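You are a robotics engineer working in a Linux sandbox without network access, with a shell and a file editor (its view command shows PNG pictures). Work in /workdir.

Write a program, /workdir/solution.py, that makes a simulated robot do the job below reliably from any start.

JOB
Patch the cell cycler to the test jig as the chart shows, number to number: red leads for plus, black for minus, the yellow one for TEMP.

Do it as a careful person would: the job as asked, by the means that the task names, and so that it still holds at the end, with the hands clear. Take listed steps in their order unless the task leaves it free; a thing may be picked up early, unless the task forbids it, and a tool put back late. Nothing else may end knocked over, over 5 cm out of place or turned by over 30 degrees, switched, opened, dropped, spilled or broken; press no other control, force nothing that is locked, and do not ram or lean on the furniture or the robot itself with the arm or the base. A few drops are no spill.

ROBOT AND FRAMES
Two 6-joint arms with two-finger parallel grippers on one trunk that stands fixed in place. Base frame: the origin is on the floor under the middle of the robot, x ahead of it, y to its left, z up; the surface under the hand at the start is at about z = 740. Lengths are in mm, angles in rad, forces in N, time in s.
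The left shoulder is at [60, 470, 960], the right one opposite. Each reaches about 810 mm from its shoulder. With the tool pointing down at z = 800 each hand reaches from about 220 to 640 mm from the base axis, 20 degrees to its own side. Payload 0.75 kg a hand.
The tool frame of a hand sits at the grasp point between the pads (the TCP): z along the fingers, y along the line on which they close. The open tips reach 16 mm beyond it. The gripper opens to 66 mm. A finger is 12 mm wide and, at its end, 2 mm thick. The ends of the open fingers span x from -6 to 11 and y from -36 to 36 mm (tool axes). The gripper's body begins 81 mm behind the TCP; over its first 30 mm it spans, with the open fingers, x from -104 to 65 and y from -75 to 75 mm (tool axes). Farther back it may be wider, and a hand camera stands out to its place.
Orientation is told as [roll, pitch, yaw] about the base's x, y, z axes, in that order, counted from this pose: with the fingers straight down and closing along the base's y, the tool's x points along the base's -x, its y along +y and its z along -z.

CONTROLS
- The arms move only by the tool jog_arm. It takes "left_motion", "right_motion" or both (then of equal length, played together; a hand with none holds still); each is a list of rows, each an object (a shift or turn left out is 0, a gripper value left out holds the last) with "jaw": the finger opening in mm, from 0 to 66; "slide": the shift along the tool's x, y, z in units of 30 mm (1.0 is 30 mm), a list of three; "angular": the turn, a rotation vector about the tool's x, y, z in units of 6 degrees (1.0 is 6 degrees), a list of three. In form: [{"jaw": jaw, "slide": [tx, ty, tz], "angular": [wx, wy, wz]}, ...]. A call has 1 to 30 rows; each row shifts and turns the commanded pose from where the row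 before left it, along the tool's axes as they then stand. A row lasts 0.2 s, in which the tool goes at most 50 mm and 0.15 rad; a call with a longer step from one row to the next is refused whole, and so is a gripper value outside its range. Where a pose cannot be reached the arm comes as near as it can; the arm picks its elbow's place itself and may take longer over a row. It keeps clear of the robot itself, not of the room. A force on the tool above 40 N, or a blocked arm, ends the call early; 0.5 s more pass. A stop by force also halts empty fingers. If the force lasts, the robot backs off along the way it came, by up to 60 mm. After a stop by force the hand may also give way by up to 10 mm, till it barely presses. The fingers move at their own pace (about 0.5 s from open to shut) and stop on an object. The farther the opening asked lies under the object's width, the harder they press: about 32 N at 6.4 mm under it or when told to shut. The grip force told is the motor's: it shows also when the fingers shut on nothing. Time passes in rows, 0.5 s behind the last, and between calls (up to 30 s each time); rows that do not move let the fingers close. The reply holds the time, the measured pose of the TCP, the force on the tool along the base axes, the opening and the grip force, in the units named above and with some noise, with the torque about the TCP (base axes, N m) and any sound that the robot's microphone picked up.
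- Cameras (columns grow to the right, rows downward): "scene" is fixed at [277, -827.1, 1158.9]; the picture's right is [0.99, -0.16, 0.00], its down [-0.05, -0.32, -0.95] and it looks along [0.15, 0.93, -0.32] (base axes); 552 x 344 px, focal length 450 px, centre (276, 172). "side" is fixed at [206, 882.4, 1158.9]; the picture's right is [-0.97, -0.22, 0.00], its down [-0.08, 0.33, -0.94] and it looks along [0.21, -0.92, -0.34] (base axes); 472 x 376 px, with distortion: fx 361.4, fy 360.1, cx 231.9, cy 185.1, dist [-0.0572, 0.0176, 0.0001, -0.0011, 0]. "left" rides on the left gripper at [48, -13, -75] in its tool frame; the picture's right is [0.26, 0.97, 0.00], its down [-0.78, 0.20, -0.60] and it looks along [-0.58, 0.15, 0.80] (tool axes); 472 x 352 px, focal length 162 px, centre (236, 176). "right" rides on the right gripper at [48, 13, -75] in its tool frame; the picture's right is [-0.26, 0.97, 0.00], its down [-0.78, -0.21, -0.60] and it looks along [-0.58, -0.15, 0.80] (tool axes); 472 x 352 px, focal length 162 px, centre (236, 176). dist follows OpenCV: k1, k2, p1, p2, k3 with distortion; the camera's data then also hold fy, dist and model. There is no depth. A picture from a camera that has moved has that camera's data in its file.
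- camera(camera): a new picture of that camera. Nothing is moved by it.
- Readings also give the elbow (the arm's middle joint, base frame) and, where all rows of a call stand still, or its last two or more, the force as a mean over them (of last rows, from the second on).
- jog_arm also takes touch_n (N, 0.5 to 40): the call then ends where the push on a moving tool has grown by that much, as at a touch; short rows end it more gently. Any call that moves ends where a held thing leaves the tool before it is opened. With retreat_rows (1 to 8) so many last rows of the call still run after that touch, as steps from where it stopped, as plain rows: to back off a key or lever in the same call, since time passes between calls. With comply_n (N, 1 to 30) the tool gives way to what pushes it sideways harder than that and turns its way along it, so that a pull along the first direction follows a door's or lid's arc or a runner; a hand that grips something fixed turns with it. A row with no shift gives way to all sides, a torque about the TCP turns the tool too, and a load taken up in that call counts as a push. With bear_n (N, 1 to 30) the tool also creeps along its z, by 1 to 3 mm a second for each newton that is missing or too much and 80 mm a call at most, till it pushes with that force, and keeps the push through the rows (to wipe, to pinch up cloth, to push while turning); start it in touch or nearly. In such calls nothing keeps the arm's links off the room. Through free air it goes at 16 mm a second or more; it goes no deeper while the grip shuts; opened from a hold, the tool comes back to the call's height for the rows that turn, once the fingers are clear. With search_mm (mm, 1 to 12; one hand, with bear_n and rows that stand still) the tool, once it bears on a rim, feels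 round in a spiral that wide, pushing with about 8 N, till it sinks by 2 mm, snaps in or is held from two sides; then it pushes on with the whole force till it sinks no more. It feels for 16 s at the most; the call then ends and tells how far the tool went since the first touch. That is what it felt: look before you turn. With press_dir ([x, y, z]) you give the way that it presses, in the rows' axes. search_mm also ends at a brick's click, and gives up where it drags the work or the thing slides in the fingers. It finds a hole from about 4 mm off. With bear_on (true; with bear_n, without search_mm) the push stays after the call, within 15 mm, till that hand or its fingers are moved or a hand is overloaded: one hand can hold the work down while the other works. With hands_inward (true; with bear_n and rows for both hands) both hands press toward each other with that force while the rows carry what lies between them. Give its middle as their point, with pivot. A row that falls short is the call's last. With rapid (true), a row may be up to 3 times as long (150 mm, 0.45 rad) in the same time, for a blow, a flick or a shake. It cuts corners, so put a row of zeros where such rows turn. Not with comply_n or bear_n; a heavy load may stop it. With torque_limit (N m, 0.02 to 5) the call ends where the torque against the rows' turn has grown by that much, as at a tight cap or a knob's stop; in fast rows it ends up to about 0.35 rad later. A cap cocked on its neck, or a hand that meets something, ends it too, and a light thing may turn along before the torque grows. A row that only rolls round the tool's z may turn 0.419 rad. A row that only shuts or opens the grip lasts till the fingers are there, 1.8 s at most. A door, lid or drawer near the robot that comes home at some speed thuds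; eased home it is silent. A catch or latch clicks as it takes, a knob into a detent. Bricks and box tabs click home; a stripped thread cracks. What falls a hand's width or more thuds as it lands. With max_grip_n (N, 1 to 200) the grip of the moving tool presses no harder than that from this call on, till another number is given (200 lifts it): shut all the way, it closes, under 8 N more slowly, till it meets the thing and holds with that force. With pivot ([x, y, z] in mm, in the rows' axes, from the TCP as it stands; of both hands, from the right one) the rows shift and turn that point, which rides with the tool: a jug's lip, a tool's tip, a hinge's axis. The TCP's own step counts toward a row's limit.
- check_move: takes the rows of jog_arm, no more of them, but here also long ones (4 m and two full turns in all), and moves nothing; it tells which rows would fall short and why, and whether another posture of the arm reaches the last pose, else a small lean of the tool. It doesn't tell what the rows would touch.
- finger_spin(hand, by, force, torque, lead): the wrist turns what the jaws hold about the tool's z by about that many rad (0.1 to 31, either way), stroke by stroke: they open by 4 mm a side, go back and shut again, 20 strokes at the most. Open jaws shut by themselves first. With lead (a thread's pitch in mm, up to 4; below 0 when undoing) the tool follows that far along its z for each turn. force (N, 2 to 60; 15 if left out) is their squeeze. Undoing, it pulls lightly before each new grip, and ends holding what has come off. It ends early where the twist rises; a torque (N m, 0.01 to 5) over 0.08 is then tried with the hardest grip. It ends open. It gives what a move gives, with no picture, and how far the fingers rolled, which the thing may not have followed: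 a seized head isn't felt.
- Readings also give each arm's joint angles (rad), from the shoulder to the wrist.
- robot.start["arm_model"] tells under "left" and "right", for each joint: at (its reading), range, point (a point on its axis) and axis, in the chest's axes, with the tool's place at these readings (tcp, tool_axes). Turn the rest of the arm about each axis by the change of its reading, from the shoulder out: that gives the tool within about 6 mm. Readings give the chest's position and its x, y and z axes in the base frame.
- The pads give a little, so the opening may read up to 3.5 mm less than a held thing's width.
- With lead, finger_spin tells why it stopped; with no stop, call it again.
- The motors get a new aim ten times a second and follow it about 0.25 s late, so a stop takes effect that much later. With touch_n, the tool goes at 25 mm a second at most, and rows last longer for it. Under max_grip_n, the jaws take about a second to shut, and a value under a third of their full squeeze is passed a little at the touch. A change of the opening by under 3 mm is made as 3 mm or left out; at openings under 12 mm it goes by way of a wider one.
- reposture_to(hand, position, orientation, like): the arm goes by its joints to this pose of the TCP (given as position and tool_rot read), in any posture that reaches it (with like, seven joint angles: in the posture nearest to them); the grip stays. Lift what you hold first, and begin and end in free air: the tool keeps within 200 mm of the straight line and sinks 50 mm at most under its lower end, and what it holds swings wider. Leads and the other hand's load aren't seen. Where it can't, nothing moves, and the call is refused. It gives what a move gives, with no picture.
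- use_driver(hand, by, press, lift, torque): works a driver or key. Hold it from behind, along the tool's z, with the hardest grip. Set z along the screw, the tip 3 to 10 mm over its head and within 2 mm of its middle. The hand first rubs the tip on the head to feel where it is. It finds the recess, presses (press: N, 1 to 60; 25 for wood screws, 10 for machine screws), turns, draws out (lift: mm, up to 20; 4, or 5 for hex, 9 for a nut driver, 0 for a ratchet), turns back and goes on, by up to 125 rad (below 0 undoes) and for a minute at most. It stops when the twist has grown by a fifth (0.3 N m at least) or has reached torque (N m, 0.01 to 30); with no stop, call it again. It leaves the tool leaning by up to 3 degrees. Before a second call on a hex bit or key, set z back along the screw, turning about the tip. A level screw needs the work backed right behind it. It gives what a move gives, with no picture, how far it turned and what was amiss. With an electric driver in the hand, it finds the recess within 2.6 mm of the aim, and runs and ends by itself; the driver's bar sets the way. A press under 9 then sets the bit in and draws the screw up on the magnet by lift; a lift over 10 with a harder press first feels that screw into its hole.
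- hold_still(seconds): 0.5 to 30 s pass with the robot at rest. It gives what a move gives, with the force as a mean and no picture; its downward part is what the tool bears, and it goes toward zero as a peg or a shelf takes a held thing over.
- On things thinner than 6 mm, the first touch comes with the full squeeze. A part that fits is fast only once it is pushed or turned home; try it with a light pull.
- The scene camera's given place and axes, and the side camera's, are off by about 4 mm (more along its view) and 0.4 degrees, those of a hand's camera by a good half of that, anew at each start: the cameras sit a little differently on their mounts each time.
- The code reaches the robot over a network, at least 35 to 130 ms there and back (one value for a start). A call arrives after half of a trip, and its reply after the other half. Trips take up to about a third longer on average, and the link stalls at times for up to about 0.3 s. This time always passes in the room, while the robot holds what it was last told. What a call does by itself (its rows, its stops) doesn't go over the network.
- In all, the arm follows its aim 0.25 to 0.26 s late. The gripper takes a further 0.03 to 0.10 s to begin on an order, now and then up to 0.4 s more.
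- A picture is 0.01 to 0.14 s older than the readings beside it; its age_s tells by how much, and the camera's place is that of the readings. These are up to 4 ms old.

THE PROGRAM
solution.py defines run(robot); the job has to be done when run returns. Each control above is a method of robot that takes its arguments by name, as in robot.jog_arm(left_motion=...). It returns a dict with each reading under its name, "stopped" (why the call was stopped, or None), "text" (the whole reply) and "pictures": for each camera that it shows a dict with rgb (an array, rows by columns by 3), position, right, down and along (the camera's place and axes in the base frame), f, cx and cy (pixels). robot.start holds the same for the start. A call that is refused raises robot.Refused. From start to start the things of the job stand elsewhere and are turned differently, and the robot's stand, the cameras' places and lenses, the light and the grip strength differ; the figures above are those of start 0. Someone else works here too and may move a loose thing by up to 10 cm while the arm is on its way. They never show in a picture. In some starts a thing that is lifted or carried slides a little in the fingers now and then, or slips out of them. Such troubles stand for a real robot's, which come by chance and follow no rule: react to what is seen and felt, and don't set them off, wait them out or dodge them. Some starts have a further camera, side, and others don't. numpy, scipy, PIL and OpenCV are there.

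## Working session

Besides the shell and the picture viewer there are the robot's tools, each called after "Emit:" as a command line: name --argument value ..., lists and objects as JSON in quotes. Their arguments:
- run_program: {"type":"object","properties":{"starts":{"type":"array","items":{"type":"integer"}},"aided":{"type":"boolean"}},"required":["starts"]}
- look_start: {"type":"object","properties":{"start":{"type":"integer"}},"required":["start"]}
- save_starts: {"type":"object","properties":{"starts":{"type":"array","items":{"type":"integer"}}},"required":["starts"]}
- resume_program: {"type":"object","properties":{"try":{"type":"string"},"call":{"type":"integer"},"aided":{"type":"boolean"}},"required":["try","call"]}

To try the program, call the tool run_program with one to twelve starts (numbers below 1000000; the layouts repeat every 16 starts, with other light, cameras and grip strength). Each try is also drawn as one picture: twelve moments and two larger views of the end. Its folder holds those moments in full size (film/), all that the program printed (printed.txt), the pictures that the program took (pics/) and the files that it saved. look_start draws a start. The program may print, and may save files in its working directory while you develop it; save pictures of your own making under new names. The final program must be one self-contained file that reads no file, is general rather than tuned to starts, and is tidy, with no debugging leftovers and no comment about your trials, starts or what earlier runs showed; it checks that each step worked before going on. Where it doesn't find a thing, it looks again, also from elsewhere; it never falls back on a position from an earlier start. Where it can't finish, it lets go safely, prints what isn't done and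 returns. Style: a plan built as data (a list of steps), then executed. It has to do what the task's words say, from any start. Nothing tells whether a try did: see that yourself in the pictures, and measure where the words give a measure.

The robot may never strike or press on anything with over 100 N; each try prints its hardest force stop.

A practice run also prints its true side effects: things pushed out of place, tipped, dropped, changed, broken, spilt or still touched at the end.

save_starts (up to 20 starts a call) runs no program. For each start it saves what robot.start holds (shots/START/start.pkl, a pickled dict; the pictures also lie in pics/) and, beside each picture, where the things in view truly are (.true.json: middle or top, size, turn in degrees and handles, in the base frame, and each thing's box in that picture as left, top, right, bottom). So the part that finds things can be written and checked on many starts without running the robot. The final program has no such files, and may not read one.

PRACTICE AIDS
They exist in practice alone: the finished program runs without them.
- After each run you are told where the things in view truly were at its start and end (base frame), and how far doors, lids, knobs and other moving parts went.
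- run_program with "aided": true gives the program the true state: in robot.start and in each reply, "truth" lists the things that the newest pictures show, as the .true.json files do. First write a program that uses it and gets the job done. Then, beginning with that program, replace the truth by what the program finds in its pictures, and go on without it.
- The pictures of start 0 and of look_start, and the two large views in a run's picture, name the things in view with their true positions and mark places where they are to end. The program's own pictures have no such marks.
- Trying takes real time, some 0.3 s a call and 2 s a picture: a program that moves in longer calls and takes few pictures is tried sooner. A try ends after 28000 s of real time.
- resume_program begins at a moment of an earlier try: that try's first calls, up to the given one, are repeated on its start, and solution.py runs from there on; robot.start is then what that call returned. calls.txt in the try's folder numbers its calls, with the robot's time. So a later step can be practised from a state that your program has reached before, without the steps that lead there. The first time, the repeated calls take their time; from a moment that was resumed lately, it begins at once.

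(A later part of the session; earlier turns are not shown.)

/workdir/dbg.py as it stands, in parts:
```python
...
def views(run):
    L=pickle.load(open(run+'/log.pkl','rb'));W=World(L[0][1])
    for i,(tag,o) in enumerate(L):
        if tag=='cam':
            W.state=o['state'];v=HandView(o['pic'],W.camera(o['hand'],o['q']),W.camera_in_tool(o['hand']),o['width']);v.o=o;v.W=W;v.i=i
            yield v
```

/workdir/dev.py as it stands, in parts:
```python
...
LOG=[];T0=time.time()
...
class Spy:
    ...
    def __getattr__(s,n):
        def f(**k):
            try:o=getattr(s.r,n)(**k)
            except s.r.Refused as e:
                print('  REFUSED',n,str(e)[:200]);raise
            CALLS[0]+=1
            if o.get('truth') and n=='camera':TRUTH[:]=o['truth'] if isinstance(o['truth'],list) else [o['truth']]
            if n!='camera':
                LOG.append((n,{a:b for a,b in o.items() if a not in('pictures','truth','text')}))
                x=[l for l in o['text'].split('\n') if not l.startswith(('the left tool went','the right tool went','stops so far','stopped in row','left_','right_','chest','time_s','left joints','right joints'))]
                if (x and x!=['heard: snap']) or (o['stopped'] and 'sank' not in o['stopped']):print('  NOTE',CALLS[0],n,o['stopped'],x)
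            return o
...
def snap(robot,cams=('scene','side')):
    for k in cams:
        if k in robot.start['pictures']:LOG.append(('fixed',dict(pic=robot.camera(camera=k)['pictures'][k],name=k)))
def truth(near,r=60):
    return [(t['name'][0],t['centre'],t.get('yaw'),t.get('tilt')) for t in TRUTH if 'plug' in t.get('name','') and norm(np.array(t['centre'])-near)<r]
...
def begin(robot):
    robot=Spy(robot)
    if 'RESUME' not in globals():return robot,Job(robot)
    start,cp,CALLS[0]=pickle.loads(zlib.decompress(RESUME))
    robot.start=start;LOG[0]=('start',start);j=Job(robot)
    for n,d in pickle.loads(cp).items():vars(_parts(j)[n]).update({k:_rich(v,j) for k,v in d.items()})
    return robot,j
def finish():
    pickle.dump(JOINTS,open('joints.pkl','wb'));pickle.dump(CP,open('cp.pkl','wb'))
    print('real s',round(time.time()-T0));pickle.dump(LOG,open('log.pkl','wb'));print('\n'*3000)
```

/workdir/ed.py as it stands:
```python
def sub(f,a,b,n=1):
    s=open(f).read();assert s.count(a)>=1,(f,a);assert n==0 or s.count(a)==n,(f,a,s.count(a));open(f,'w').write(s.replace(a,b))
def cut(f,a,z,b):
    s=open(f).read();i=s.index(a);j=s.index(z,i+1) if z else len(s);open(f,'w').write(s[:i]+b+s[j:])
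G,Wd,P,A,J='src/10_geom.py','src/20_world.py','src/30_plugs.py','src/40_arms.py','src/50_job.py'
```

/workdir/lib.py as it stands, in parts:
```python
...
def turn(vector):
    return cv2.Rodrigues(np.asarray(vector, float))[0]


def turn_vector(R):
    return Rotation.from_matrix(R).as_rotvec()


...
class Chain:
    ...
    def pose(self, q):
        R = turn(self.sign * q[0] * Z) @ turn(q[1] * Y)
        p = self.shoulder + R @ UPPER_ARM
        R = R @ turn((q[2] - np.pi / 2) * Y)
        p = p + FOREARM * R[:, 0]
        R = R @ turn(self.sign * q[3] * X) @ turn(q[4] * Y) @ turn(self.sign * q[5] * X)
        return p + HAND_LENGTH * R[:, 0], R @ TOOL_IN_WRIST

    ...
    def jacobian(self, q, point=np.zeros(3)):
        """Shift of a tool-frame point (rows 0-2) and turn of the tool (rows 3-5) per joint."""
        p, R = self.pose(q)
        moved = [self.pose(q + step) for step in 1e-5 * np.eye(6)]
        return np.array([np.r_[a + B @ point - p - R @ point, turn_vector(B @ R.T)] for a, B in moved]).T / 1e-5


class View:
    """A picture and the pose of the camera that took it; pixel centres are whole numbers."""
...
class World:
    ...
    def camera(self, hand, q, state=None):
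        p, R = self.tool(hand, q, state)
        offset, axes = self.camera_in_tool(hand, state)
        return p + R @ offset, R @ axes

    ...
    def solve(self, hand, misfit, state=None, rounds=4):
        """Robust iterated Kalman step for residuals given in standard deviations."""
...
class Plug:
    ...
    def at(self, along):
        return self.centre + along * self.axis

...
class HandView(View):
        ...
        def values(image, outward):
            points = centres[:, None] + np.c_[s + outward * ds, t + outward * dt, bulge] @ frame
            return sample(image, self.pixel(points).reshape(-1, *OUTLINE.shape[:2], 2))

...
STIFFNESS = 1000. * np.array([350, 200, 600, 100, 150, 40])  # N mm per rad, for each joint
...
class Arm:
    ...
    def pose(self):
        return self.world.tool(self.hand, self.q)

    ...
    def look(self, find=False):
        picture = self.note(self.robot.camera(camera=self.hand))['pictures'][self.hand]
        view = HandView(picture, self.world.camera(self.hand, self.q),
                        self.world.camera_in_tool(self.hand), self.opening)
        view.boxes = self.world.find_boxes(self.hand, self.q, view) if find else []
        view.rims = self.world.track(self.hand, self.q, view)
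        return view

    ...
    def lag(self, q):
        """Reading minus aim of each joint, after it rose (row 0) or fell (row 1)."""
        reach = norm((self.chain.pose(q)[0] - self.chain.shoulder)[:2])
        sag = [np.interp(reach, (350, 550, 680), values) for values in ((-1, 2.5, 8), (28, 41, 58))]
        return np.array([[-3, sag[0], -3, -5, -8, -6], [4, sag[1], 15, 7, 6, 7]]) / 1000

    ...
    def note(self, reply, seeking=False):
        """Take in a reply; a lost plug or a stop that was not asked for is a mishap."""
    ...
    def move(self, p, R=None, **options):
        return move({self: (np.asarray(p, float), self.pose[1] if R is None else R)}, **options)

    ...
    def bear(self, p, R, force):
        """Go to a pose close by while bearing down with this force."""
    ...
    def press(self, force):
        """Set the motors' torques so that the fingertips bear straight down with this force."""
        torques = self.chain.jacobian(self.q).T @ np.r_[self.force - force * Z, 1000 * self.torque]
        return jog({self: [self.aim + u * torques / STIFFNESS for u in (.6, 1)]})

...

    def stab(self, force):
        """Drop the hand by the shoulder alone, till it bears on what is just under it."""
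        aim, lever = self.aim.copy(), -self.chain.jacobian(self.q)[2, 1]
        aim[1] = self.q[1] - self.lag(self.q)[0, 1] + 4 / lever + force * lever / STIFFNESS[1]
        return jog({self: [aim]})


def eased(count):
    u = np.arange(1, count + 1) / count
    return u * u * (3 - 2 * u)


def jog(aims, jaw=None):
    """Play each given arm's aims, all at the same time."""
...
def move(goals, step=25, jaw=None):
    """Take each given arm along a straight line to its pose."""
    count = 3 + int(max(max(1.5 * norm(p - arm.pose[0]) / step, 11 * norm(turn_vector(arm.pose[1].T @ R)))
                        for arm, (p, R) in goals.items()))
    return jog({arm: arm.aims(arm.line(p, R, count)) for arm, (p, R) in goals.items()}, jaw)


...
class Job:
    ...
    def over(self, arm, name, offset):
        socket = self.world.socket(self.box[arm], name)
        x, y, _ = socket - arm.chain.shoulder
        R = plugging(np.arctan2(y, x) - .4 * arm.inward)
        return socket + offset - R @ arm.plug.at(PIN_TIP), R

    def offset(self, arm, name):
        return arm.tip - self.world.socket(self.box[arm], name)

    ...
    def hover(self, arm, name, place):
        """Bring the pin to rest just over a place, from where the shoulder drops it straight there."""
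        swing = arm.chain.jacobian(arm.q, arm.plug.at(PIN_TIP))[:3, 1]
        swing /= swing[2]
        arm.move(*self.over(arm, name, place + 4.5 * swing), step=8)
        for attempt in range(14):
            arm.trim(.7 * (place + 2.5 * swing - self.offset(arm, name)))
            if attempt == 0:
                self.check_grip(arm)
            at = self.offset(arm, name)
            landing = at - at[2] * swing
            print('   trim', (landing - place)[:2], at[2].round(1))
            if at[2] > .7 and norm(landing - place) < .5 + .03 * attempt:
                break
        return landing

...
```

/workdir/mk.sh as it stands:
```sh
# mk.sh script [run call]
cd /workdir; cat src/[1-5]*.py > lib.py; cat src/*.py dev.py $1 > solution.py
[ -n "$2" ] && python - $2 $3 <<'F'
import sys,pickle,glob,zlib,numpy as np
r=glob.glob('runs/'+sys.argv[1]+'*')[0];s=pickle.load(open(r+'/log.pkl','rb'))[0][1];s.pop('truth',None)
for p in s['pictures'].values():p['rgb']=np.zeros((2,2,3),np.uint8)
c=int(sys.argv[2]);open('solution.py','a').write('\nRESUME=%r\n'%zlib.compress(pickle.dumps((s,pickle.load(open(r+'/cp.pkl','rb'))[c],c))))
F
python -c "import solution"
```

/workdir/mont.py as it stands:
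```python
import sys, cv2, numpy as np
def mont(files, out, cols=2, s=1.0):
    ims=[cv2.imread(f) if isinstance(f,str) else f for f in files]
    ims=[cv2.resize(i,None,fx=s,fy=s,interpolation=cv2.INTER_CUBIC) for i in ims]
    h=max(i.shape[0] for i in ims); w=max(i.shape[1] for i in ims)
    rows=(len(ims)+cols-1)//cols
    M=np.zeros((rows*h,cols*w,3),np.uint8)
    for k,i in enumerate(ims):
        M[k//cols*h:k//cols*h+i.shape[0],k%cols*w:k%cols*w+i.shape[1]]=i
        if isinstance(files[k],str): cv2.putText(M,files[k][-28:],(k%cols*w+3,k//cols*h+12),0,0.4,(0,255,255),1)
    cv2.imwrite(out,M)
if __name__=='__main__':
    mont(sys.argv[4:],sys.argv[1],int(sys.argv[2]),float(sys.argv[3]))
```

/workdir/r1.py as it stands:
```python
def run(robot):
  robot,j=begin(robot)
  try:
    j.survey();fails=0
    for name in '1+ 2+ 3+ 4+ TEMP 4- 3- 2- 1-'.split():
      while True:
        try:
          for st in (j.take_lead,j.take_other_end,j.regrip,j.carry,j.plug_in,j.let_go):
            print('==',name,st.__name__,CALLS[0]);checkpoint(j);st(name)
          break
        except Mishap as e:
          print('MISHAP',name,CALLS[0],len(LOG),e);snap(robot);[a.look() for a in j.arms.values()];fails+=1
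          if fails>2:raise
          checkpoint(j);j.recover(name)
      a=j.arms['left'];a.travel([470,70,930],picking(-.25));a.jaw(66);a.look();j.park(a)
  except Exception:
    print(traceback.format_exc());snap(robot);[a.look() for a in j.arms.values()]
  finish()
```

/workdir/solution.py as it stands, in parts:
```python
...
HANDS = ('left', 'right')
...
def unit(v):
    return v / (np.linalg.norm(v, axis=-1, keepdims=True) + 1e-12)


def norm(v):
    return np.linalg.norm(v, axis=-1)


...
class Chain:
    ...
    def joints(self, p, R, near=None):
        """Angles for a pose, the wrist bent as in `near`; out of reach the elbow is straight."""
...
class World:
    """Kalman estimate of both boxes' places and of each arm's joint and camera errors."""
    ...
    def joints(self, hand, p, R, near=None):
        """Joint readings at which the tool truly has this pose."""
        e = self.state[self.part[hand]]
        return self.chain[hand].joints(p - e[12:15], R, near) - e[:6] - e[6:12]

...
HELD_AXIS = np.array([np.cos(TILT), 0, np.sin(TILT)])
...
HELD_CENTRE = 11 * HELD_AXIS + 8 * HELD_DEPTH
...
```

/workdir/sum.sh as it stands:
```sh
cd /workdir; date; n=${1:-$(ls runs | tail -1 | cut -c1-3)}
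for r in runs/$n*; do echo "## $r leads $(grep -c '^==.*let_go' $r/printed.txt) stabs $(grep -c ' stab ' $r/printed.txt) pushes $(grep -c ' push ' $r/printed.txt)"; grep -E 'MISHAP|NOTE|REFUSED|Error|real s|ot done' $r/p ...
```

```bash
cd /workdir && cat > t9.py <<'E'
from dbg import *
for v in views('runs/021_start7'):
    o=v.o;raw=View(o['pic']);mp,mR=v.W.mount[o['hand']];R=turn(turn_vector(raw.R@mR.T));p=raw.p-R@mp
    p0,R0=v.W.chain[o['hand']].pose(o['q'])
    if v.i<80:print(v.i,o['where'],p-p0,1e3*turn_vector(R@R0.T))
print({k:x for k,x in o['pic'].items() if k!='rgb'})
E
python t9.py
```

```text
7 survey [ 0.07  0.56 -0.27] [ 1.14 -2.43 -0.7 ]
9 survey [-0.22  1.16 -0.41] [ 0.64 -1.12  1.32]
11 survey [ 0.22  0.75 -0.24] [-1.66 -3.12  0.39]
16 survey [-0.57  0.22  0.75] [-0.04 -1.59 -0.56]
18 survey [-0.38  0.12  0.83] [-0.2  -0.31 -1.06]
20 survey [-0.52  0.57  0.91] [2.11 0.71 0.  ]
26 take_lead [-0.2   1.09 -0.33] [ 0.3  -1.13  1.28]
28 pick [ 0.26  1.29 -0.78] [ 0.64 -0.72  1.37]
30 pick [ 0.16  1.11 -0.48] [ 0.88 -1.31  2.64]
41 take_other_end [-0.51  0.08  0.95] [1.09 0.24 0.78]
43 take_other_end [-0.16  0.34  0.25] [ 4.37  0.52 -1.15]
45 take_other_end [-0.14  0.13  0.82] [0.3  0.62 0.15]
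47 take_other_end [-0.33  0.41  0.96] [1.1  0.07 1.35]
52 check_grip [-0.13  1.11 -0.67] [0.2  0.95 0.41]
53 check_grip [-0.55  0.27  0.86] [1.45 0.19 2.43]
55 check_grip [-0.1   1.31 -0.79] [-0.19  0.92 -0.04]
57 hover [-0.31  1.25 -0.38] [-0.6   0.96 -0.54]
61 seat [-0.04  1.26 -0.38] [-0.8   2.04 -0.25]
63 seat [-0.27  1.45 -0.48] [-0.43  1.35  0.15]
65 check_grip [-0.44  0.35  1.11] [1.6  0.71 1.6 ]
67 hover [-0.43  0.13  0.94] [0.56 0.89 1.42]
71 seat [-0.19  0.    0.89] [ 2.26 -0.12 -0.27]
74 seat [-0.21  0.2   0.83] [ 0.42 -0.69 -1.32]
{'position': array([515. , -60.7, 799.8]), 'right': array([-0.09,  0.98,  0.16]), 'down': array([-0.05, -0.16,  0.99]), 'along': array([0.99, 0.08, 0.06]), 'f': 161.7, 'cx': 236.0, 'cy': 176.0, 'age_s': 0.041}
```

```bash
cd /workdir && python - <<'E'
from ed import *
sub(A,"""        picture = self.note(self.robot.camera(camera=self.hand))['pictures'][self.hand]
""","""        reply = self.robot.camera(camera=self.hand)
        self.snapped |= 'snap' in reply['text']
        picture = reply['pictures'][self.hand]
""")
sub('dev.py',"            if n!='camera':","            if n=='camera' and 'heard' in o['text']:print('  NOTE camera',o['text'])\n            if n!='camera':")
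E
sed -i 's/print(traceback.format_exc())/print(traceback.format_exc()[-900:])/' r1.py; sh mk.sh r1.py
```

```text
(no output)
```

Emit:
run_program --starts '[2,7]' --aided true

```text
start 2: the program ran to its end; ended at 355 s after 308 calls; force stops 0; side effects: patch red a is still touched; patch red lead is still touched; picture: runs/024_start2/film.png
truly, at the start (base frame, mm): red lead middle [318.0, 293.0, 742.0]; red plug middle [427.0, 329.0, 746.0], turned 100.0 degrees; red plug middle [433.0, 296.0, 746.0], turned 100.0 degrees; black lead middle [321.0, 242.0, 742.0]; black plug middle [434.0, 260.0, 746.0], turned 91.0 degrees; black plug middle [435.0, 227.0, 746.0], turned 91.0 degrees; red lead middle [297.0, 183.0, 742.0]; red plug middle [411.0, 197.0, 746.0], turned 89.0 degrees; red plug middle [410.0, 164.0, 746.0], turned 89.0 degrees; black lead middle [307.0, 109.0, 742.0]; black plug middle [419.0, 131.0, 746.0], turned 93.0 degrees; black plug middle [421.0, 98.0, 746.0], turned 93.0 degrees; yellow lead middle [290.0, 37.0, 742.0]; yellow plug middle [401.0, 65.0, 746.0], turned 96.0 degrees; yellow plug middle [404.0, 32.0, 746.0], turned 96.0 degrees; red lead middle [312.0, -16.0, 742.0]
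truly, at the end (base frame, mm): red lead middle [318.0, 293.0, 742.0]; red plug middle [427.0, 329.0, 746.0], turned 100.0 degrees; red plug middle [433.0, 296.0, 746.0], turned 100.0 degrees; black lead middle [321.0, 242.0, 742.0]; black plug middle [434.0, 260.0, 746.0], turned 91.0 degrees; black plug middle [435.0, 227.0, 746.0], turned 91.0 degrees; red lead middle [297.0, 183.0, 742.0]; red plug middle [411.0, 197.0, 746.0], turned 89.0 degrees; red plug middle [410.0, 164.0, 746.0], turned 89.0 degrees; black lead middle [307.0, 109.0, 742.0]; black plug middle [419.0, 131.0, 746.0], turned 93.0 degrees; black plug middle [421.0, 98.0, 746.0], turned 93.0 degrees; yellow lead middle [290.0, 37.0, 742.0]; yellow plug middle [401.0, 65.0, 746.0], turned 96.0 degrees; yellow plug middle [404.0, 32.0, 746.0], turned 96.0 degrees; red lead middle [357.0, -2.0, 1144.0]

start 7: the program ran to its end; ended at 464 s after 430 calls; force stops 0; side effects: patch red a is still touched; patch red b is still touched; picture: runs/024_start7/film.png
truly, at the start (base frame, mm): red lead middle [291.0, 320.0, 742.0]; red plug middle [406.0, 328.0, 746.0], turned 85.0 degrees; red plug middle [403.0, 295.0, 746.0], turned 85.0 degrees; black lead middle [312.0, 248.0, 742.0]; black plug middle [425.0, 264.0, 746.0], turned 90.0 degrees; black plug middle [425.0, 232.0, 746.0], turned 90.0 degrees; red lead middle [307.0, 183.0, 742.0]; red plug middle [420.0, 200.0, 746.0], turned 90.0 degrees; red plug middle [420.0, 167.0, 746.0], turned 90.0 degrees; black lead middle [308.0, 114.0, 743.0]; black plug middle [418.0, 136.0, 746.0], turned 89.0 degrees; black plug middle [424.0, 102.0, 746.0], turned 93.0 degrees; yellow lead middle [261.0, 95.0, 743.0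]; yellow plug middle [370.0, 59.0, 746.0], turned 68.0 degrees; yellow plug middle [356.0, 31.0, 746.0], turned 64.0 degrees; red lead middle [350.0, -20.0, 742.0]
truly, at the end (base frame, mm): red lead middle [291.0, 320.0, 742.0]; red plug middle [406.0, 328.0, 746.0], turned 85.0 degrees; red plug middle [403.0, 295.0, 746.0], turned 85.0 degrees; black lead middle [312.0, 248.0, 742.0]; black plug middle [425.0, 264.0, 746.0], turned 90.0 degrees; black plug middle [425.0, 232.0, 746.0], turned 90.0 degrees; red lead middle [593.0, 141.0, 841.0]; red plug middle [591.0, 4.0, 815.0], turned -43.0 degrees; red plug middle [545.0, 275.0, 832.0], turned 172.0 degrees; black lead middle [308.0, 114.0, 743.0]; black plug middle [419.0, 136.0, 746.0], turned 89.0 degrees; black plug middle [424.0, 102.0, 746.0], turned 93.0 degrees; yellow lead middle [261.0, 95.0, 743.0]; yellow plug middle [370.0, 59.0, 746.0], turned 68.0 degrees; yellow plug middle [356.0, 31.0, 746.0], turned 64.0 degrees; red lead middle [350.0, -20.0, 742.0]
```

```bash
cd /workdir && sh sum.sh; grep -v '^$' runs/024_start7/printed.txt | head -60 | cut -c1-130
```

```text
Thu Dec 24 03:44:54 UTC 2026
## runs/024_start2 leads 0 stabs 20 pushes 0
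MISHAP 1+ 139 140 the pin did not find 1+ of the cycler
MISHAP 1+ 270 271 the pin did not find 1+ of the cycler
MISHAP 1+ 300 301 the fingers missed the plug
real s 861
## runs/024_start7 leads 0 stabs 30 pushes 0
MISHAP 1+ 159 160 the pin did not find 1+ of the cycler
MISHAP 1+ 285 286 the pin did not find 1+ of the cycler
MISHAP 1+ 422 423 the pin did not find 1+ of the cycler
real s 1035
== 1+ take_lead 22
  lying 26 [([483, -56, 746], -11, 1.16), ([426, 203, 746], 0, 1.18), ([427, 169, 746], 0, 1.15), ([477, -88, 746], -11, 1.14), ([
  merit [(203, 1.01), (169, 1.52), (15, 1.13), (330, 0.92), (297, 1.44)]
  lying 28 [([427, 170, 746], 0, 1.19)]
  lying 30 [([427, 171, 746], 0, 1.21)]
  down 0.5 [416.7 168.7 757.7] [-6.5  6.8  9.8]
  grip left (array([ 9.8,  0. , 11.5,  0. ,  0.1]), 1.21) 10.3
  rose 0.8004932292686817
== 1+ take_other_end 36
  hang 40 [343.7  12.6 937.7] [1.1 2.8] 0.87 [('r', [340.0, 11.0, 939.0], -47.0, 2)] 0.2
  follow 44 [350.5  13.5 937.2] [ 6.8  0.9 -0.5] [1.2 2.1] 1.4
  follow 46 [351.3  13.3 937. ] [ 0.8 -0.2 -0.2] [1.2 1.9] 1.44
  follow 48 [352.   13.7 936.9] [ 0.7  0.4 -0.2] [1.2 2.3] 1.42
  grip right (array([10.3,  0. ,  9.7, -0. ,  0.3]), 1.42) 10.0
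== 1+ regrip 49
== 1+ carry 49
  check 53 left (array([9.6, 0.7, 8.5, 0.1, 0.1]), 0.85) 10.2
  check 54 right (array([ 9.3, -1.2,  9.7,  0.4,  0.3]), 0.81) 10.2
== 1+ plug_in 55
  check 56 left (array([10. ,  0.5,  8.5,  0.1,  0.1]), 0.88) 10.2
  check 59 left (array([10. ,  0.4,  8.5,  0.2,  0.1]), 0.86) 10.2
   trim [1.9 2. ] 4.9
   trim [1.6 1.3] 5.4
   trim [ 1.6 -0.1] 4.6
   trim [ 1.1 -0.4] 3.7
   trim [ 0.1 -1.3] 3.2
   trim [-0.8 -1.2] 2.2
   trim [-0.6 -0.2] 2.1
  T67 549,277,833 t1 y-78  stab left [-0.6 -0.2] [-1.1 -0.3 -0.5] [-3.9  0.7  9.7]
  check 70 left (array([9.8, 0.6, 8.5, 0.3, 0.1]), 0.86) 10.2
   trim [1.  0.6] 4.5
   trim [1.2 0.4] 4.8
   trim [ 1.3 -0.9] 3.9
   trim [ 1.3 -1.3] 4.0
   trim [ 0.3 -0.9] 2.6
   trim [-0.3  0.4] 2.3
  T77 551,278,832 t1 y-78  stab left [0.9 0.4] [ 0.8  0.9 -1.3] [0.  0.6 9.2]
  check 80 left (array([10.2,  0.6,  8.5,  0.7,  0.1]), 0.85) 10.2
   trim [-1.   2.1] 1.8
   trim [-1.4  1.6] 1.6
   trim [-1.7  1. ] 1.6
   trim [-1.5 -0.5] 1.2
   trim [-1. -1.] 1.7
   trim [-0.1  0.2] 1.8
  T87 548,275,833 t4 y-80  stab left [-2.3  0.2] [-1.7 -0.7 -0.2] [-8.1  3.5  9.7]
  check 90 left (array([10.5,  0.5,  8.5,  0.6,  0.1]), 0.87) 10.3
   trim [1.8 0.5] 5.4
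   trim [1.9 0. ] 5.7
   trim [ 0.9 -1.4] 4.0
   trim [ 0.  -1.3] 3.2
   trim [ 0.3 -0.2] 2.6
  T96 552,279,833 t5 y-79  stab left [ 2.7 -0.2] [ 2.2  1.9 -0.5] [-5.7  3.  13. ]
  check 99 left (array([10.5,  0.7,  8.5,  0.9,  0.1]), 0.86) 10.2
   trim [-0.3  2. ] 2.8
   trim [-1.3  0.4] 2.4
   trim [-1.8 -1.2] 0.7
   trim [-1.4 -0.3] 0.5
   trim [-1.  -0.3] 1.0
   trim [-0.3 -0. ] 2.1
  T106 551,276,833 t5 y-80  stab left [ 0.1 -0.2] [ 1.  -0.1 -0.4] [-7.4  2.1 10.4]
```

```bash
cd /workdir && grep -E 'stab|hang|follow|grip ' runs/024_start7/printed.txt | cut -c1-130 | tail -n +7; python show.py 024_start7 5 .75 67! 77! 87! 96! 106!
```

```text
== 1+ regrip 49
  T67 549,277,833 t1 y-78  stab left [-0.6 -0.2] [-1.1 -0.3 -0.5] [-3.9  0.7  9.7]
  T77 551,278,832 t1 y-78  stab left [0.9 0.4] [ 0.8  0.9 -1.3] [0.  0.6 9.2]
  T87 548,275,833 t4 y-80  stab left [-2.3  0.2] [-1.7 -0.7 -0.2] [-8.1  3.5  9.7]
  T96 552,279,833 t5 y-79  stab left [ 2.7 -0.2] [ 2.2  1.9 -0.5] [-5.7  3.  13. ]
  T106 551,276,833 t5 y-80  stab left [ 0.1 -0.2] [ 1.  -0.1 -0.4] [-7.4  2.1 10.4]
  T118 546,277,833 t5 y-79  stab left [-3.6 -0.3] [-3.5  1.  -1.3] [-7.9  2.1 10.6]
  T129 551,277,833 t5 y-79  stab left [ 1.3 -0.4] [ 1.4  0.5 -0.4] [-6.7  2.2 12.4]
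  T137 548,277,833 t6 y-80  stab left [-1.7  0.3] [-1.4  0.2 -0.8] [-6.4  3.1 12. ]
  T149 553,277,833 t7 y-79  stab left [ 3.4 -0.3] [ 3.4 -0.1 -0.4] [-4.2  1.6 10.6]
  T159 554,277,832 t7 y-79  stab left [ 4.4 -0.2] [ 4.7  1.2 -2. ] [0.1 0.2 7.8]
== 1+ regrip 165
  hang 171 [383.6 -19.  950.8] [ 21.8 -43.6] 0.15 [('r', [349.0, 9.0, 956.0], -180.0, 38)] 0.3
  hang 175 [357.8  23.7 980.6] [-35.3  12.2] 0.36 [('r', [349.0, 9.0, 956.0], -180.0, 38)] 0.3
  hang 179 [354.2  10.2 956.2] [-30.6 -17.5] 0.97 [('r', [349.0, 9.0, 956.0], -180.0, 38)] 0.2
  follow 183 [359.    9.3 952. ] [ 4.9 -0.9 -4.3] [-30.3 -18.7] 1.24
  follow 185 [356.7   9.8 954.2] [-2.3  0.5  2.3] [-30.6 -17.7] 1.27
  follow 187 [357.3   9.4 953.7] [ 0.6 -0.4 -0.5] [-30.4 -18.2] 1.29
  grip left (array([ 8.5,  0. ,  6.1, -0. , -0. ]), 1.29) 10.3
  T203 549,275,833 t1 y-171  stab left [-0.1 -0.1] [-0.2 -0.8 -1.1] [-6.3  3.5  9.8]
  T212 550,277,833 t1 y-170  stab left [ 1.6 -0.1] [ 0.7  0.2 -0.7] [-3.9  2.2 10.4]
  T217 547,277,833 t1 y-170  stab left [-1.5 -0. ] [-1.9  0.4 -0.7] [-3.4  1.2 10.2]
  T227 547,276,833 t3 y-170  stab left [-3.2  0.3] [-2.3  0.6 -0.8] [-7.5  3.1  9.9]
  T235 552,277,832 t3 y-170  stab left [3.1 0.5] [ 2.4  1.  -2. ] [-1.4  0.3  7.4]
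  T244 551,276,833 t4 y-171  stab left [1.1 0. ] [ 1.8 -0.2 -0.6] [-3.4  1.   8.7]
  T253 549,276,833 t5 y-170  stab left [-1.5  0.3] [-0.6  0.6 -0.8] [-7.2  3.4  9.8]
  T261 552,278,833 t10 y-169  stab left [4.5 0.1] [ 3.3  1.9 -1.5] [-3.9  3.1  9.2]
  T275 550,276,832 t12 y-170  stab left [-0.4  0.5] [ 0.9  0.4 -0.5] [-5.8  2.8  9.8]
  T285 546,276,832 t14 y-169  stab left [-4.6 -0.5] [-3.5  0.2 -0.4] [-5.4  3.4 10.2]
== 1+ regrip 291
  hang 297 [378.5 -16.6 946. ] [ -0.8 -39.8] 0.28 [('r', [350.0, 5.0, 954.0], 163.0, 39)] 0.2
  hang 301 [358.7  19.  984.3] [-23.3   8.9] 0.32 [('r', [350.0, 5.0, 954.0], 163.0, 39)] 0.3
  hang 305 [355.3   6.  953.7] [-27.8 -22.2] 1.09 [('r', [350.0, 5.0, 954.0], 163.0, 39)] 0.3
  follow 309 [361.6   5.1 949.6] [ 6.3 -0.9 -4.1] [-27.6 -23. ] 1.23
  follow 311 [359.6   5.4 950.5] [-2.   0.3  0.9] [-27.9 -22.1] 1.28
  follow 313 [359.7   5.3 950.5] [ 0.  -0.1  0. ] [-27.8 -22.3] 1.32
  grip left (array([ 8.7,  0. ,  6. , -0. , -0.1]), 1.32) 10.3
  T332 549,277,833 t8 y170  stab left [ 0.1 -0.1] [ 0.5 -0.1 -1.6] [-5.8  1.6  6.3]
  T343 547,277,833 t9 y170  stab left [-2.1  0.3] [-1.7  0.6 -0.8] [-5.5  2.4  7.1]
  T354 549,276,832 t10 y172  stab left [ 1.4 -0.3] [ 0.4 -0.2 -1.1] [-0.9  0.3  9.3]
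  T362 548,276,832 t11 y171  stab left [-0.6 -0.3] [-0.5  0.  -1.2] [-4.9  1.9  7.8]
  T371 550,276,832 t10 y172  stab left [2.6 0.3] [ 2.2  0.6 -2.7] [-0.6  1.1  8.3]
  T382 546,275,832 t12 y170  stab left [-3.4  0.6] [-2.7 -0.7 -1.2] [-2.9  1.4  6.5]
  T393 551,276,832 t11 y172  stab left [ 3.6 -0.2] [ 2.8  0.1 -1.2] [-4.5  1.4  8.5]
  T400 549,277,832 t12 y171  stab left [0.5 0.6] [ 0.9  0.2 -1.2] [-0.7  1.   8.1]
  T413 547,276,832 t14 y172  stab left [-1.8  0.1] [-1.4 -0.5 -1.3] [-6.1  2.3  6.9]
  T422 545,275,832 t16 y172  stab left [-4.2 -0.1] [-3.5 -0.7 -1.6] [-5.9  2.6  8. ]
```

View /workdir/v/m.png

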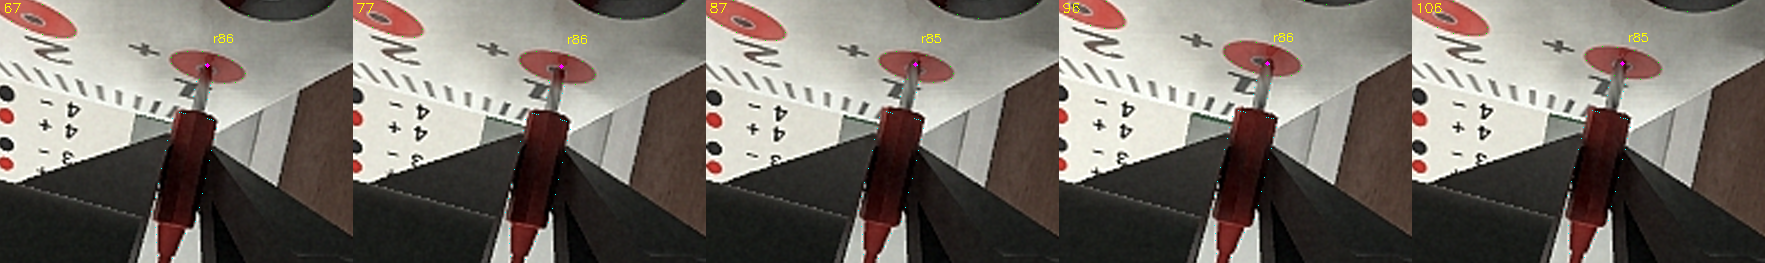

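```bash
cd /workdir && cat > seeks.py <<'E'
from dbg import *
np.set_printoptions(formatter={'float':lambda x:'%5.1f'%x})
for r in sorted(sum([glob.glob('runs/'+a+'*') for a in sys.argv[2:]],[])):
    Jn=pickle.load(open(r+'/joints.pkl','rb'));L=pickle.load(open(r+'/log.pkl','rb'));W=World(L[0][1])
    T={int(l.split()[0]):float(l.split()[1]) for l in open(r+'/calls.txt') if l[0].isdigit()}
    for h in HANDS:
        if h[0] not in sys.argv[1]:continue
        R=[x for x in Jn if x[0]==h]
        for a,b,c in zip(R,R[1:],R[2:]):
            if b[6][-2:]==['seek','note']:
                (p0,R0),(p1,R1),(p2,R2)=[W.chain[h].pose(x[2]) for x in(a,b,c)]
                u=unit((p0-W.chain[h].shoulder)*[1,1,0]);F=np.array([u,np.cross(Z,u),Z]);tip=HELD_CENTRE+26*HELD_AXIS
                print(r[5:8]+r[-1],h[0],b[1],'r%d'%norm((p0-W.chain[h].shoulder)[:2]),'t%4.1f'%(T.get(b[1],0)-T.get(b[1]-1,0)),'lag0 %3d'%(1e3*(a[2]-a[3])[1]),'dtip',F@(p1+R1@tip-p0-R0@tip),'rot',57*F@turn_vector(R1@R0.T),'F',F@b[4])
E
python seeks.py r 017 021; python seeks.py l 021;  sed -n '/def seek/,/^def eased/p' runs/017_start0/solution.py | head -12; grep -h 'seek right' runs/017*/printed.txt | sed 's/.*seek right//' | tr '\n' ';'
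```

```text
0170 r 67 r700 t 5.2 lag0  53 dtip [  0.3  -0.2   1.8] rot [  0.1  -0.1  -0.1] F [  2.2  -0.1   0.5]
0170 r 79 r702 t 4.4 lag0   4 dtip [  6.7  -2.0 -16.9] rot [ -0.9  -3.0   0.3] F [ -3.7  -0.3   4.7]
0170 r 82 r706 t11.2 lag0  31 dtip [  5.6  -0.8  -3.3] rot [ -3.2  -7.6  -0.8] F [  1.5   0.4   1.9]
0170 r 130 r671 t12.1 lag0  53 dtip [ -0.0   0.5   3.7] rot [ -0.0  -0.2  -0.2] F [ -1.0  -0.4   1.1]
0170 r 139 r671 t 4.0 lag0   6 dtip [  7.3  -1.9 -17.3] rot [ -0.7  -2.7   0.7] F [ -1.4   0.5   3.2]
0170 r 142 r677 t 7.7 lag0  32 dtip [  2.5   0.6  -3.3] rot [ -0.6  -4.5  -0.2] F [  1.7   0.8   2.6]
0170 r 197 r645 t10.9 lag0  45 dtip [  0.4   0.5   3.2] rot [ -0.2  -0.1  -0.1] F [ -0.7  -0.6  -0.2]
0170 r 200 r645 t12.0 lag0  30 dtip [ -1.0  -0.4   0.5] rot [  0.1   0.2  -0.2] F [ -1.3  -0.1   0.3]
0170 r 206 r646 t 4.4 lag0   3 dtip [  5.8  -0.5 -14.1] rot [ -0.5  -2.5   1.4] F [ -1.7  -0.1   3.0]
0170 r 209 r650 t 8.7 lag0  30 dtip [  4.5   1.0  -4.1] rot [ -0.6  -6.1   0.1] F [ -0.1   1.3   1.5]
0170 r 268 r621 t17.7 lag0  49 dtip [ -0.4   0.3   4.2] rot [  0.0  -0.2  -0.0] F [  3.2   0.7  -2.6]
0170 r 271 r621 t18.0 lag0  27 dtip [ -0.4  -0.1   0.5] rot [ -0.1  -0.1  -0.1] F [  1.0   0.9   0.2]
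0171 r 59 r685 t 8.4 lag0  51 dtip [ -0.9   0.1   1.5] rot [ -0.0   0.0  -0.1] F [  0.4   0.4  -0.2]
0171 r 62 r684 t13.3 lag0  33 dtip [  0.1  -0.7   1.3] rot [  0.1  -0.1  -0.0] F [ -0.5  -0.5  -1.1]
0171 r 68 r684 t 6.5 lag0   5 dtip [  8.5  -2.5 -14.1] rot [ -1.3  -4.6   0.7] F [ -1.1   0.5   3.4]
0171 r 71 r690 t14.2 lag0  32 dtip [  2.6  -0.1  -8.5] rot [ -0.5  -4.4   0.4] F [ -2.4   0.0   3.2]
0171 r 122 r650 t 5.8 lag0  43 dtip [  0.2   0.3   1.4] rot [ -0.0  -0.1   0.0] F [  1.5   0.3  -0.6]
0171 r 125 r650 t10.4 lag0  30 dtip [  0.8  -0.1   1.6] rot [  0.1  -0.3   0.1] F [  0.7  -0.2   0.1]
0171 r 131 r652 t 9.3 lag0   9 dtip [  6.2  -2.1 -20.6] rot [ -0.1  -3.2   1.2] F [ -4.3  -0.1   3.4]
0171 r 180 r621 t 3.3 lag0  44 dtip [ -0.1   0.3   0.1] rot [  0.1   0.0  -0.2] F [  0.9   0.2  -0.6]
0171 r 183 r620 t12.2 lag0  27 dtip [  1.0   0.2   1.6] rot [  0.2  -0.3  -0.1] F [  0.7   0.2  -0.6]
0171 r 192 r620 t17.6 lag0   7 dtip [  8.7  -2.5  -9.8] rot [ -1.0  -2.1  -0.5] F [ -0.7  -1.2   9.2]
0171 r 195 r628 t15.4 lag0  28 dtip [  8.2   1.7 -14.1] rot [ -0.2  -4.3   0.3] F [ -0.7  -0.1  -0.4]
0172 r 59 r673 t 4.6 lag0  51 dtip [  0.0   0.3   1.5] rot [ -0.0  -0.2  -0.1] F [  1.2  -0.8   0.3]
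0172 r 62 r672 t14.2 lag0  32 dtip [  1.9  -0.7   3.8] rot [ -0.1  -0.8  -0.1] F [  1.8   0.1   0.8]
0172 r 68 r674 t 6.1 lag0   8 dtip [  5.2  -4.2 -21.5] rot [ -1.0  -3.1   0.4] F [ -5.3   0.2   3.6]
0172 r 124 r638 t 6.8 lag0  40 dtip [ -0.4   0.1   1.0] rot [ -0.1   0.0  -0.1] F [ -2.6  -1.1  -0.1]
0172 r 127 r637 t 9.8 lag0  29 dtip [  0.1  -0.1   0.8] rot [ -0.1   0.0   0.0] F [ -1.0  -0.7   0.7]
0172 r 136 r639 t 6.7 lag0   6 dtip [  6.1  -2.7 -22.6] rot [ -1.3  -3.6  -0.6] F [  1.5   1.2   0.6]
0172 r 185 r612 t14.2 lag0  46 dtip [ -0.2   0.6   3.0] rot [ -0.1  -0.2  -0.0] F [  2.9  -0.1  -3.1]
0173 r 61 r707 t 3.3 lag0  57 dtip [ -0.2   0.0   0.7] rot [ -0.0  -0.1  -0.1] F [  0.8   0.0  -0.8]
0173 r 64 r707 t11.5 lag0  32 dtip [  0.4  -0.4   1.4] rot [ -0.1  -0.1  -0.1] F [  0.4   1.0  -0.9]
0173 r 70 r708 t 4.0 lag0   7 dtip [  8.8  -4.6 -16.9] rot [ -1.3  -2.6  -0.4] F [  0.6   0.9   3.2]
0173 r 73 r716 t16.2 lag0  31 dtip [  3.2  -0.6  -6.7] rot [ -1.1  -3.4  -1.9] F [ -5.6  -1.0   3.2]
0173 r 122 r678 t 3.5 lag0  54 dtip [ -0.3  -0.1   1.2] rot [ -0.0   0.0  -0.1] F [ -0.8  -0.1   0.6]
0173 r 125 r677 t11.7 lag0  32 dtip [  0.3  -0.4   1.2] rot [ -0.0  -0.1  -0.1] F [ -2.2  -0.9  -0.2]
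0173 r 131 r679 t 8.4 lag0   6 dtip [ 10.2  -1.5 -19.0] rot [ -0.7  -4.2   0.7] F [  1.6   1.0   2.3]
0210 r 62 r702 t12.3 lag0  13 dtip [  0.4   0.0  -1.2] rot [  0.1  -0.0  -0.0] F [  2.6   0.3   0.2]
0211 r 62 r686 t 5.7 lag0  12 dtip [ -0.5   0.0  -1.2] rot [  0.0   0.2   0.1] F [ -3.9  -1.4   0.2]
0211 r 84 r686 t 4.3 lag0  10 dtip [  1.6  -1.7  -9.5] rot [ -0.2  -2.2   0.6] F [  1.8  -0.6   1.3]
0211 r 144 r651 t 6.1 lag0   7 dtip [  1.0  -0.1   0.3] rot [  0.1  -0.1  -0.0] F [  0.7   0.5  -1.0]
0211 r 155 r652 t18.3 lag0   8 dtip [  6.3  -2.9  -8.5] rot [ -1.8  -1.4  -3.3] F [ -3.9  -5.7  10.1]
0213 r 60 r708 t 4.0 lag0   9 dtip [ -0.1  -0.2  -0.1] rot [  0.0   0.0  -0.1] F [  1.4  -0.9  -0.2]
0213 r 74 r710 t15.3 lag0  10 dtip [ -1.5   1.3 -15.5] rot [ -0.0  -1.9   1.1] F [  2.6   2.0   2.6]
0214 r 58 r668 t10.4 lag0   3 dtip [  0.7  -0.4  -1.1] rot [  0.1   0.2   0.1] F [ -1.3  -0.0  -0.6]
0214 r 66 r668 t17.8 lag0   4 dtip [ -1.5  -1.9 -10.5] rot [ -1.0  -1.2  -3.2] F [ -4.7   0.6   9.6]
0215 r 60 r713 t 3.5 lag0   6 dtip [  0.2   0.0  -0.2] rot [  0.3  -0.0  -0.0] F [ -2.1   0.0  -0.6]
0215 r 71 r715 t18.6 lag0   9 dtip [  6.4   0.5  -5.2] rot [  0.8  -2.4   4.4] F [-12.5  -1.0  13.6]
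0215 r 75 r720 t17.5 lag0  33 dtip [ -7.9   2.3  -6.6] rot [  0.1  -3.4   2.3] F [ -3.3   0.3   2.3]
0216 r 62 r707 t 4.8 lag0   9 dtip [ -0.2   0.1  -0.5] rot [  0.2   0.1  -0.1] F [ -1.5  -0.9  -0.2]
0217 r 58 r711 t 9.9 lag0   6 dtip [  1.3  -0.3   0.1] rot [  0.1  -0.1   0.1] F [  0.8   1.0  -0.2]
0217 r 68 r711 t 6.6 lag0   8 dtip [  1.7  -1.2 -10.4] rot [ -0.3  -2.7   0.7] F [  0.1   0.7   0.4]
0217 r 119 r679 t10.7 lag0   5 dtip [  1.3  -0.2  -0.4] rot [  0.2  -0.2  -0.1] F [  2.1   0.1  -0.2]
0217 r 130 r681 t18.5 lag0   6 dtip [  2.8  -1.7 -11.7] rot [ -0.2  -2.2  -0.1] F [  7.7   0.0   9.3]
0210 l 62 r528 t12.3 lag0   1 dtip [ -0.5  -2.0 -13.9] rot [  0.7  -3.9   0.3] F [ -2.2  -0.4   2.6]
0211 l 62 r515 t 5.7 lag0   5 dtip [ -2.0   0.1 -10.6] rot [  0.5  -1.8   0.0] F [ -1.9  -0.9   2.6]
0211 l 84 r512 t 4.3 lag0   2 dtip [  0.1  -0.1   0.1] rot [ -0.2  -0.1   0.1] F [ -4.3  -0.3   3.5]
0211 l 144 r534 t 6.1 lag0   8 dtip [ -1.0   0.3 -11.1] rot [  0.1  -1.8  -0.4] F [ -4.6  -1.0   3.5]
0211 l 155 r533 t18.3 lag0   7 dtip [  0.1   0.1  -0.1] rot [ -0.1  -0.0   0.3] F [ -1.1  -0.2   4.5]
0213 l 60 r518 t 4.0 lag0   2 dtip [  2.0   0.3 -14.4] rot [  0.1  -2.0   0.3] F [ -3.5  -0.7   3.1]
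0213 l 74 r519 t15.3 lag0   7 dtip [  0.1   0.2  -0.1] rot [ -0.1   0.0   0.0] F [ -1.0  -1.5   1.7]
0214 l 58 r528 t10.4 lag0   2 dtip [  1.4  -0.5 -17.2] rot [  0.8  -1.8  -0.3] F [ -0.6  -0.0   3.2]
0214 l 66 r529 t17.8 lag0   7 dtip [  0.2   0.0  -0.1] rot [ -0.1   0.2   0.0] F [ -1.3   0.8   4.2]
0215 l 60 r533 t 3.5 lag0   5 dtip [  2.6  -0.5 -11.8] rot [  0.6  -1.7  -0.4] F [ -2.2  -0.7   3.4]
0215 l 71 r536 t18.6 lag0  10 dtip [ -0.0   0.1  -0.0] rot [ -0.2  -0.1  -0.0] F [  5.8  -1.5   1.3]
0215 l 75 r536 t17.5 lag0  20 dtip [ -0.0   0.0   0.1] rot [  0.0   0.0   0.1] F [  0.5   0.3   1.4]
0216 l 62 r519 t 4.8 lag0   2 dtip [  1.8  -1.2 -13.3] rot [  0.1  -1.9   0.2] F [ -1.9  -0.8   2.5]
0217 l 58 r520 t 9.9 lag0   5 dtip [  0.2  -0.1 -13.5] rot [  0.8  -2.8   0.1] F [ -5.5   0.8   2.2]
0217 l 68 r520 t 6.6 lag0   6 dtip [  0.0  -0.1  -0.0] rot [  0.0  -0.0   0.1] F [ -4.1  -0.1   2.3]
0217 l 119 r537 t10.7 lag0   3 dtip [  1.8  -0.2 -16.5] rot [  0.7  -1.9  -0.1] F [ -5.3  -0.8   3.9]
0217 l 130 r538 t18.5 lag0  19 dtip [  0.2   0.0   0.0] rot [  0.0  -0.1  -0.0] F [ -0.9   0.1   1.2]
    def seek(self, force, radius):
        """Feel for the hole under the pin and push the plug in; tells whether it snapped home."""
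        reply = self.robot.jog_arm(**{self.hand + '_motion': [{}] * 5}, bear_n=force, search_mm=radius,
                                   press_dir=(-self.pose[1][2]).tolist())
        return 'snap' in self.note(reply, seeking=True)['text'].partition('heard:')[2].partition('\n')[0]


def eased(count):
 False [  6.8   2.1 -10.8]; True [ 11.    2.7 -17.5]; False [  6.    1.8 -11.2]; True [  7.3   1.8 -16.2]; False [  5.5   0.7 -10.3]; True [  8.9   1.2 -16.1]; False [  8.    2.4 -10.7]; True [ 10.    3.8 -19.4]; True [  7.    2.4 -17.8]; False [ 7.4  4.1 -6.8]; False [ 13.1  10.  -20.9]; True [  7.2   1.4 -16.8]; True [  7.    2.1 -17.8]; False [  9.6   2.4 -12.1]; True [ 12.2   3.1 -19.9]; False [ 10.1   3.4 -15.2];
```

```bash
cd /workdir && python - <<'E'
from ed import *
cut(A,"    def stab","def eased",'''    def stab(self, force):
        """Drop the hand by the shoulder alone, then brace the other joints for the force."""
        aim, levers = self.aim.copy(), -self.chain.jacobian(self.q)[2]
        aim[1] = self.q[1] - self.lag(self.q)[0, 1] + 7 / levers[1]
        return jog({self: [aim, aim, aim + force * levers / STIFFNESS]})

    def wag(self, angles):
        """Swing the hand from side to side about its wrist."""
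        swing = np.r_[0, 0, 0, np.linalg.solve(self.chain.jacobian(self.aim)[3:, 3:], Z)]
        return jog({self: [self.aim + side * angle * swing for angle in angles for side in (1, 1, -1, -1)] + [self.aim]})


''')
sub(J,"            print('   trim', (landing - place)[:2], at[2].round(1))\n","")
E
cat > e1.py <<'E'
def tilt(a):
    snap(a.robot,(a.hand,));LOG.pop()
    return ' '.join('(%d %d %d t%d)'%(*t[1],t[3] or 0) for t in truth(a.pose[0],30))
def trial(j,a,name,err,force,ang):
    box=j.box[a];u=unit(a.pose[1][:,2]*[1,1,0]);F=np.array([u,np.cross(Z,u),Z]);at=lambda:F@j.offset(a,name)
    l=j.hover(a,name,np.array(err+[0])@F);print(a.hand,err,force,ang,(F@l)[:2],tilt(a),end=' ')
    a.stab(force);print('stab',at(),end=' ')
    for k in range(2):
        a.wag(ang);print('wag',at(),end=' ')
        if at()[2]<-5:break
    print(tilt(a),end=' ')
    if at()[2]<-4:
        a.bear(*j.over(a,name,at()[2]*Z+BIAS[a.hand]*u),7);print('centred',at(),tilt(a),end=' ')
        for f in (0,-6,-11,-16,-20,-24):
            a.press(f)
            if at()[2]>0:break
    print()
    a.move(*j.over(a,name,at()*[1,1,0]@F+14*Z),step=10)
BIAS=dict(left=1.7,right=0)
def run(robot):
  robot,j=begin(robot);name='1+'
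  try:
    for n,err in enumerate([[0,0],[0,1.5],[-1.5,0],[1.5,0],[0,-1.5],[-2.5,0],[2.5,0],[0,0]]):
      for a in j.arms.values():trial(j,a,name,[err[0]+BIAS[a.hand],err[1]],3,[.012,.022])
  except Exception:
    print(traceback.format_exc()[-600:])
  finish()
E
sh mk.sh e1.py 024_start7 55
```

```text
(no output)
```

Emit:
resume_program --try "024_start7" --call 55 --aided true

```text
start 7: the program ran to its end; ended at 356 s after 217 calls; force stops 0; side effects: patch red a is still touched; patch red b is still touched; picture: runs/025_start7/film.png
truly, at the start (base frame, mm): red lead middle [291.0, 320.0, 742.0]; red plug middle [406.0, 328.0, 746.0], turned 85.0 degrees; red plug middle [403.0, 295.0, 746.0], turned 85.0 degrees; black lead middle [312.0, 248.0, 742.0]; black plug middle [425.0, 264.0, 746.0], turned 90.0 degrees; black plug middle [425.0, 232.0, 746.0], turned 90.0 degrees; red lead middle [307.0, 183.0, 742.0]; red plug middle [420.0, 200.0, 746.0], turned 90.0 degrees; red plug middle [420.0, 167.0, 746.0], turned 90.0 degrees; black lead middle [308.0, 114.0, 743.0]; black plug middle [418.0, 136.0, 746.0], turned 89.0 degrees; black plug middle [424.0, 102.0, 746.0], turned 93.0 degrees; yellow lead middle [261.0, 95.0, 743.0]; yellow plug middle [370.0, 59.0, 746.0], turned 68.0 degrees; yellow plug middle [356.0, 31.0, 746.0], turned 64.0 degrees; red lead middle [350.0, -20.0, 742.0]
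truly, at the end (base frame, mm): red lead middle [291.0, 320.0, 742.0]; red plug middle [406.0, 328.0, 746.0], turned 85.0 degrees; red plug middle [403.0, 295.0, 746.0], turned 85.0 degrees; black lead middle [312.0, 248.0, 742.0]; black plug middle [425.0, 264.0, 746.0], turned 90.0 degrees; black plug middle [425.0, 232.0, 746.0], turned 90.0 degrees; red lead middle [626.0, 143.0, 855.0]; red plug middle [590.0, 4.0, 823.0], turned -42.0 degrees; red plug middle [558.0, 274.0, 852.0], turned -82.0 degrees; black lead middle [308.0, 114.0, 743.0]; black plug middle [419.0, 136.0, 746.0], turned 89.0 degrees; black plug middle [424.0, 102.0, 746.0], turned 93.0 degrees; yellow lead middle [261.0, 95.0, 743.0]; yellow plug middle [370.0, 59.0, 746.0], turned 68.0 degrees; yellow plug middle [356.0, 31.0, 746.0], turned 64.0 degrees; red lead middle [350.0, -20.0, 742.0]
```

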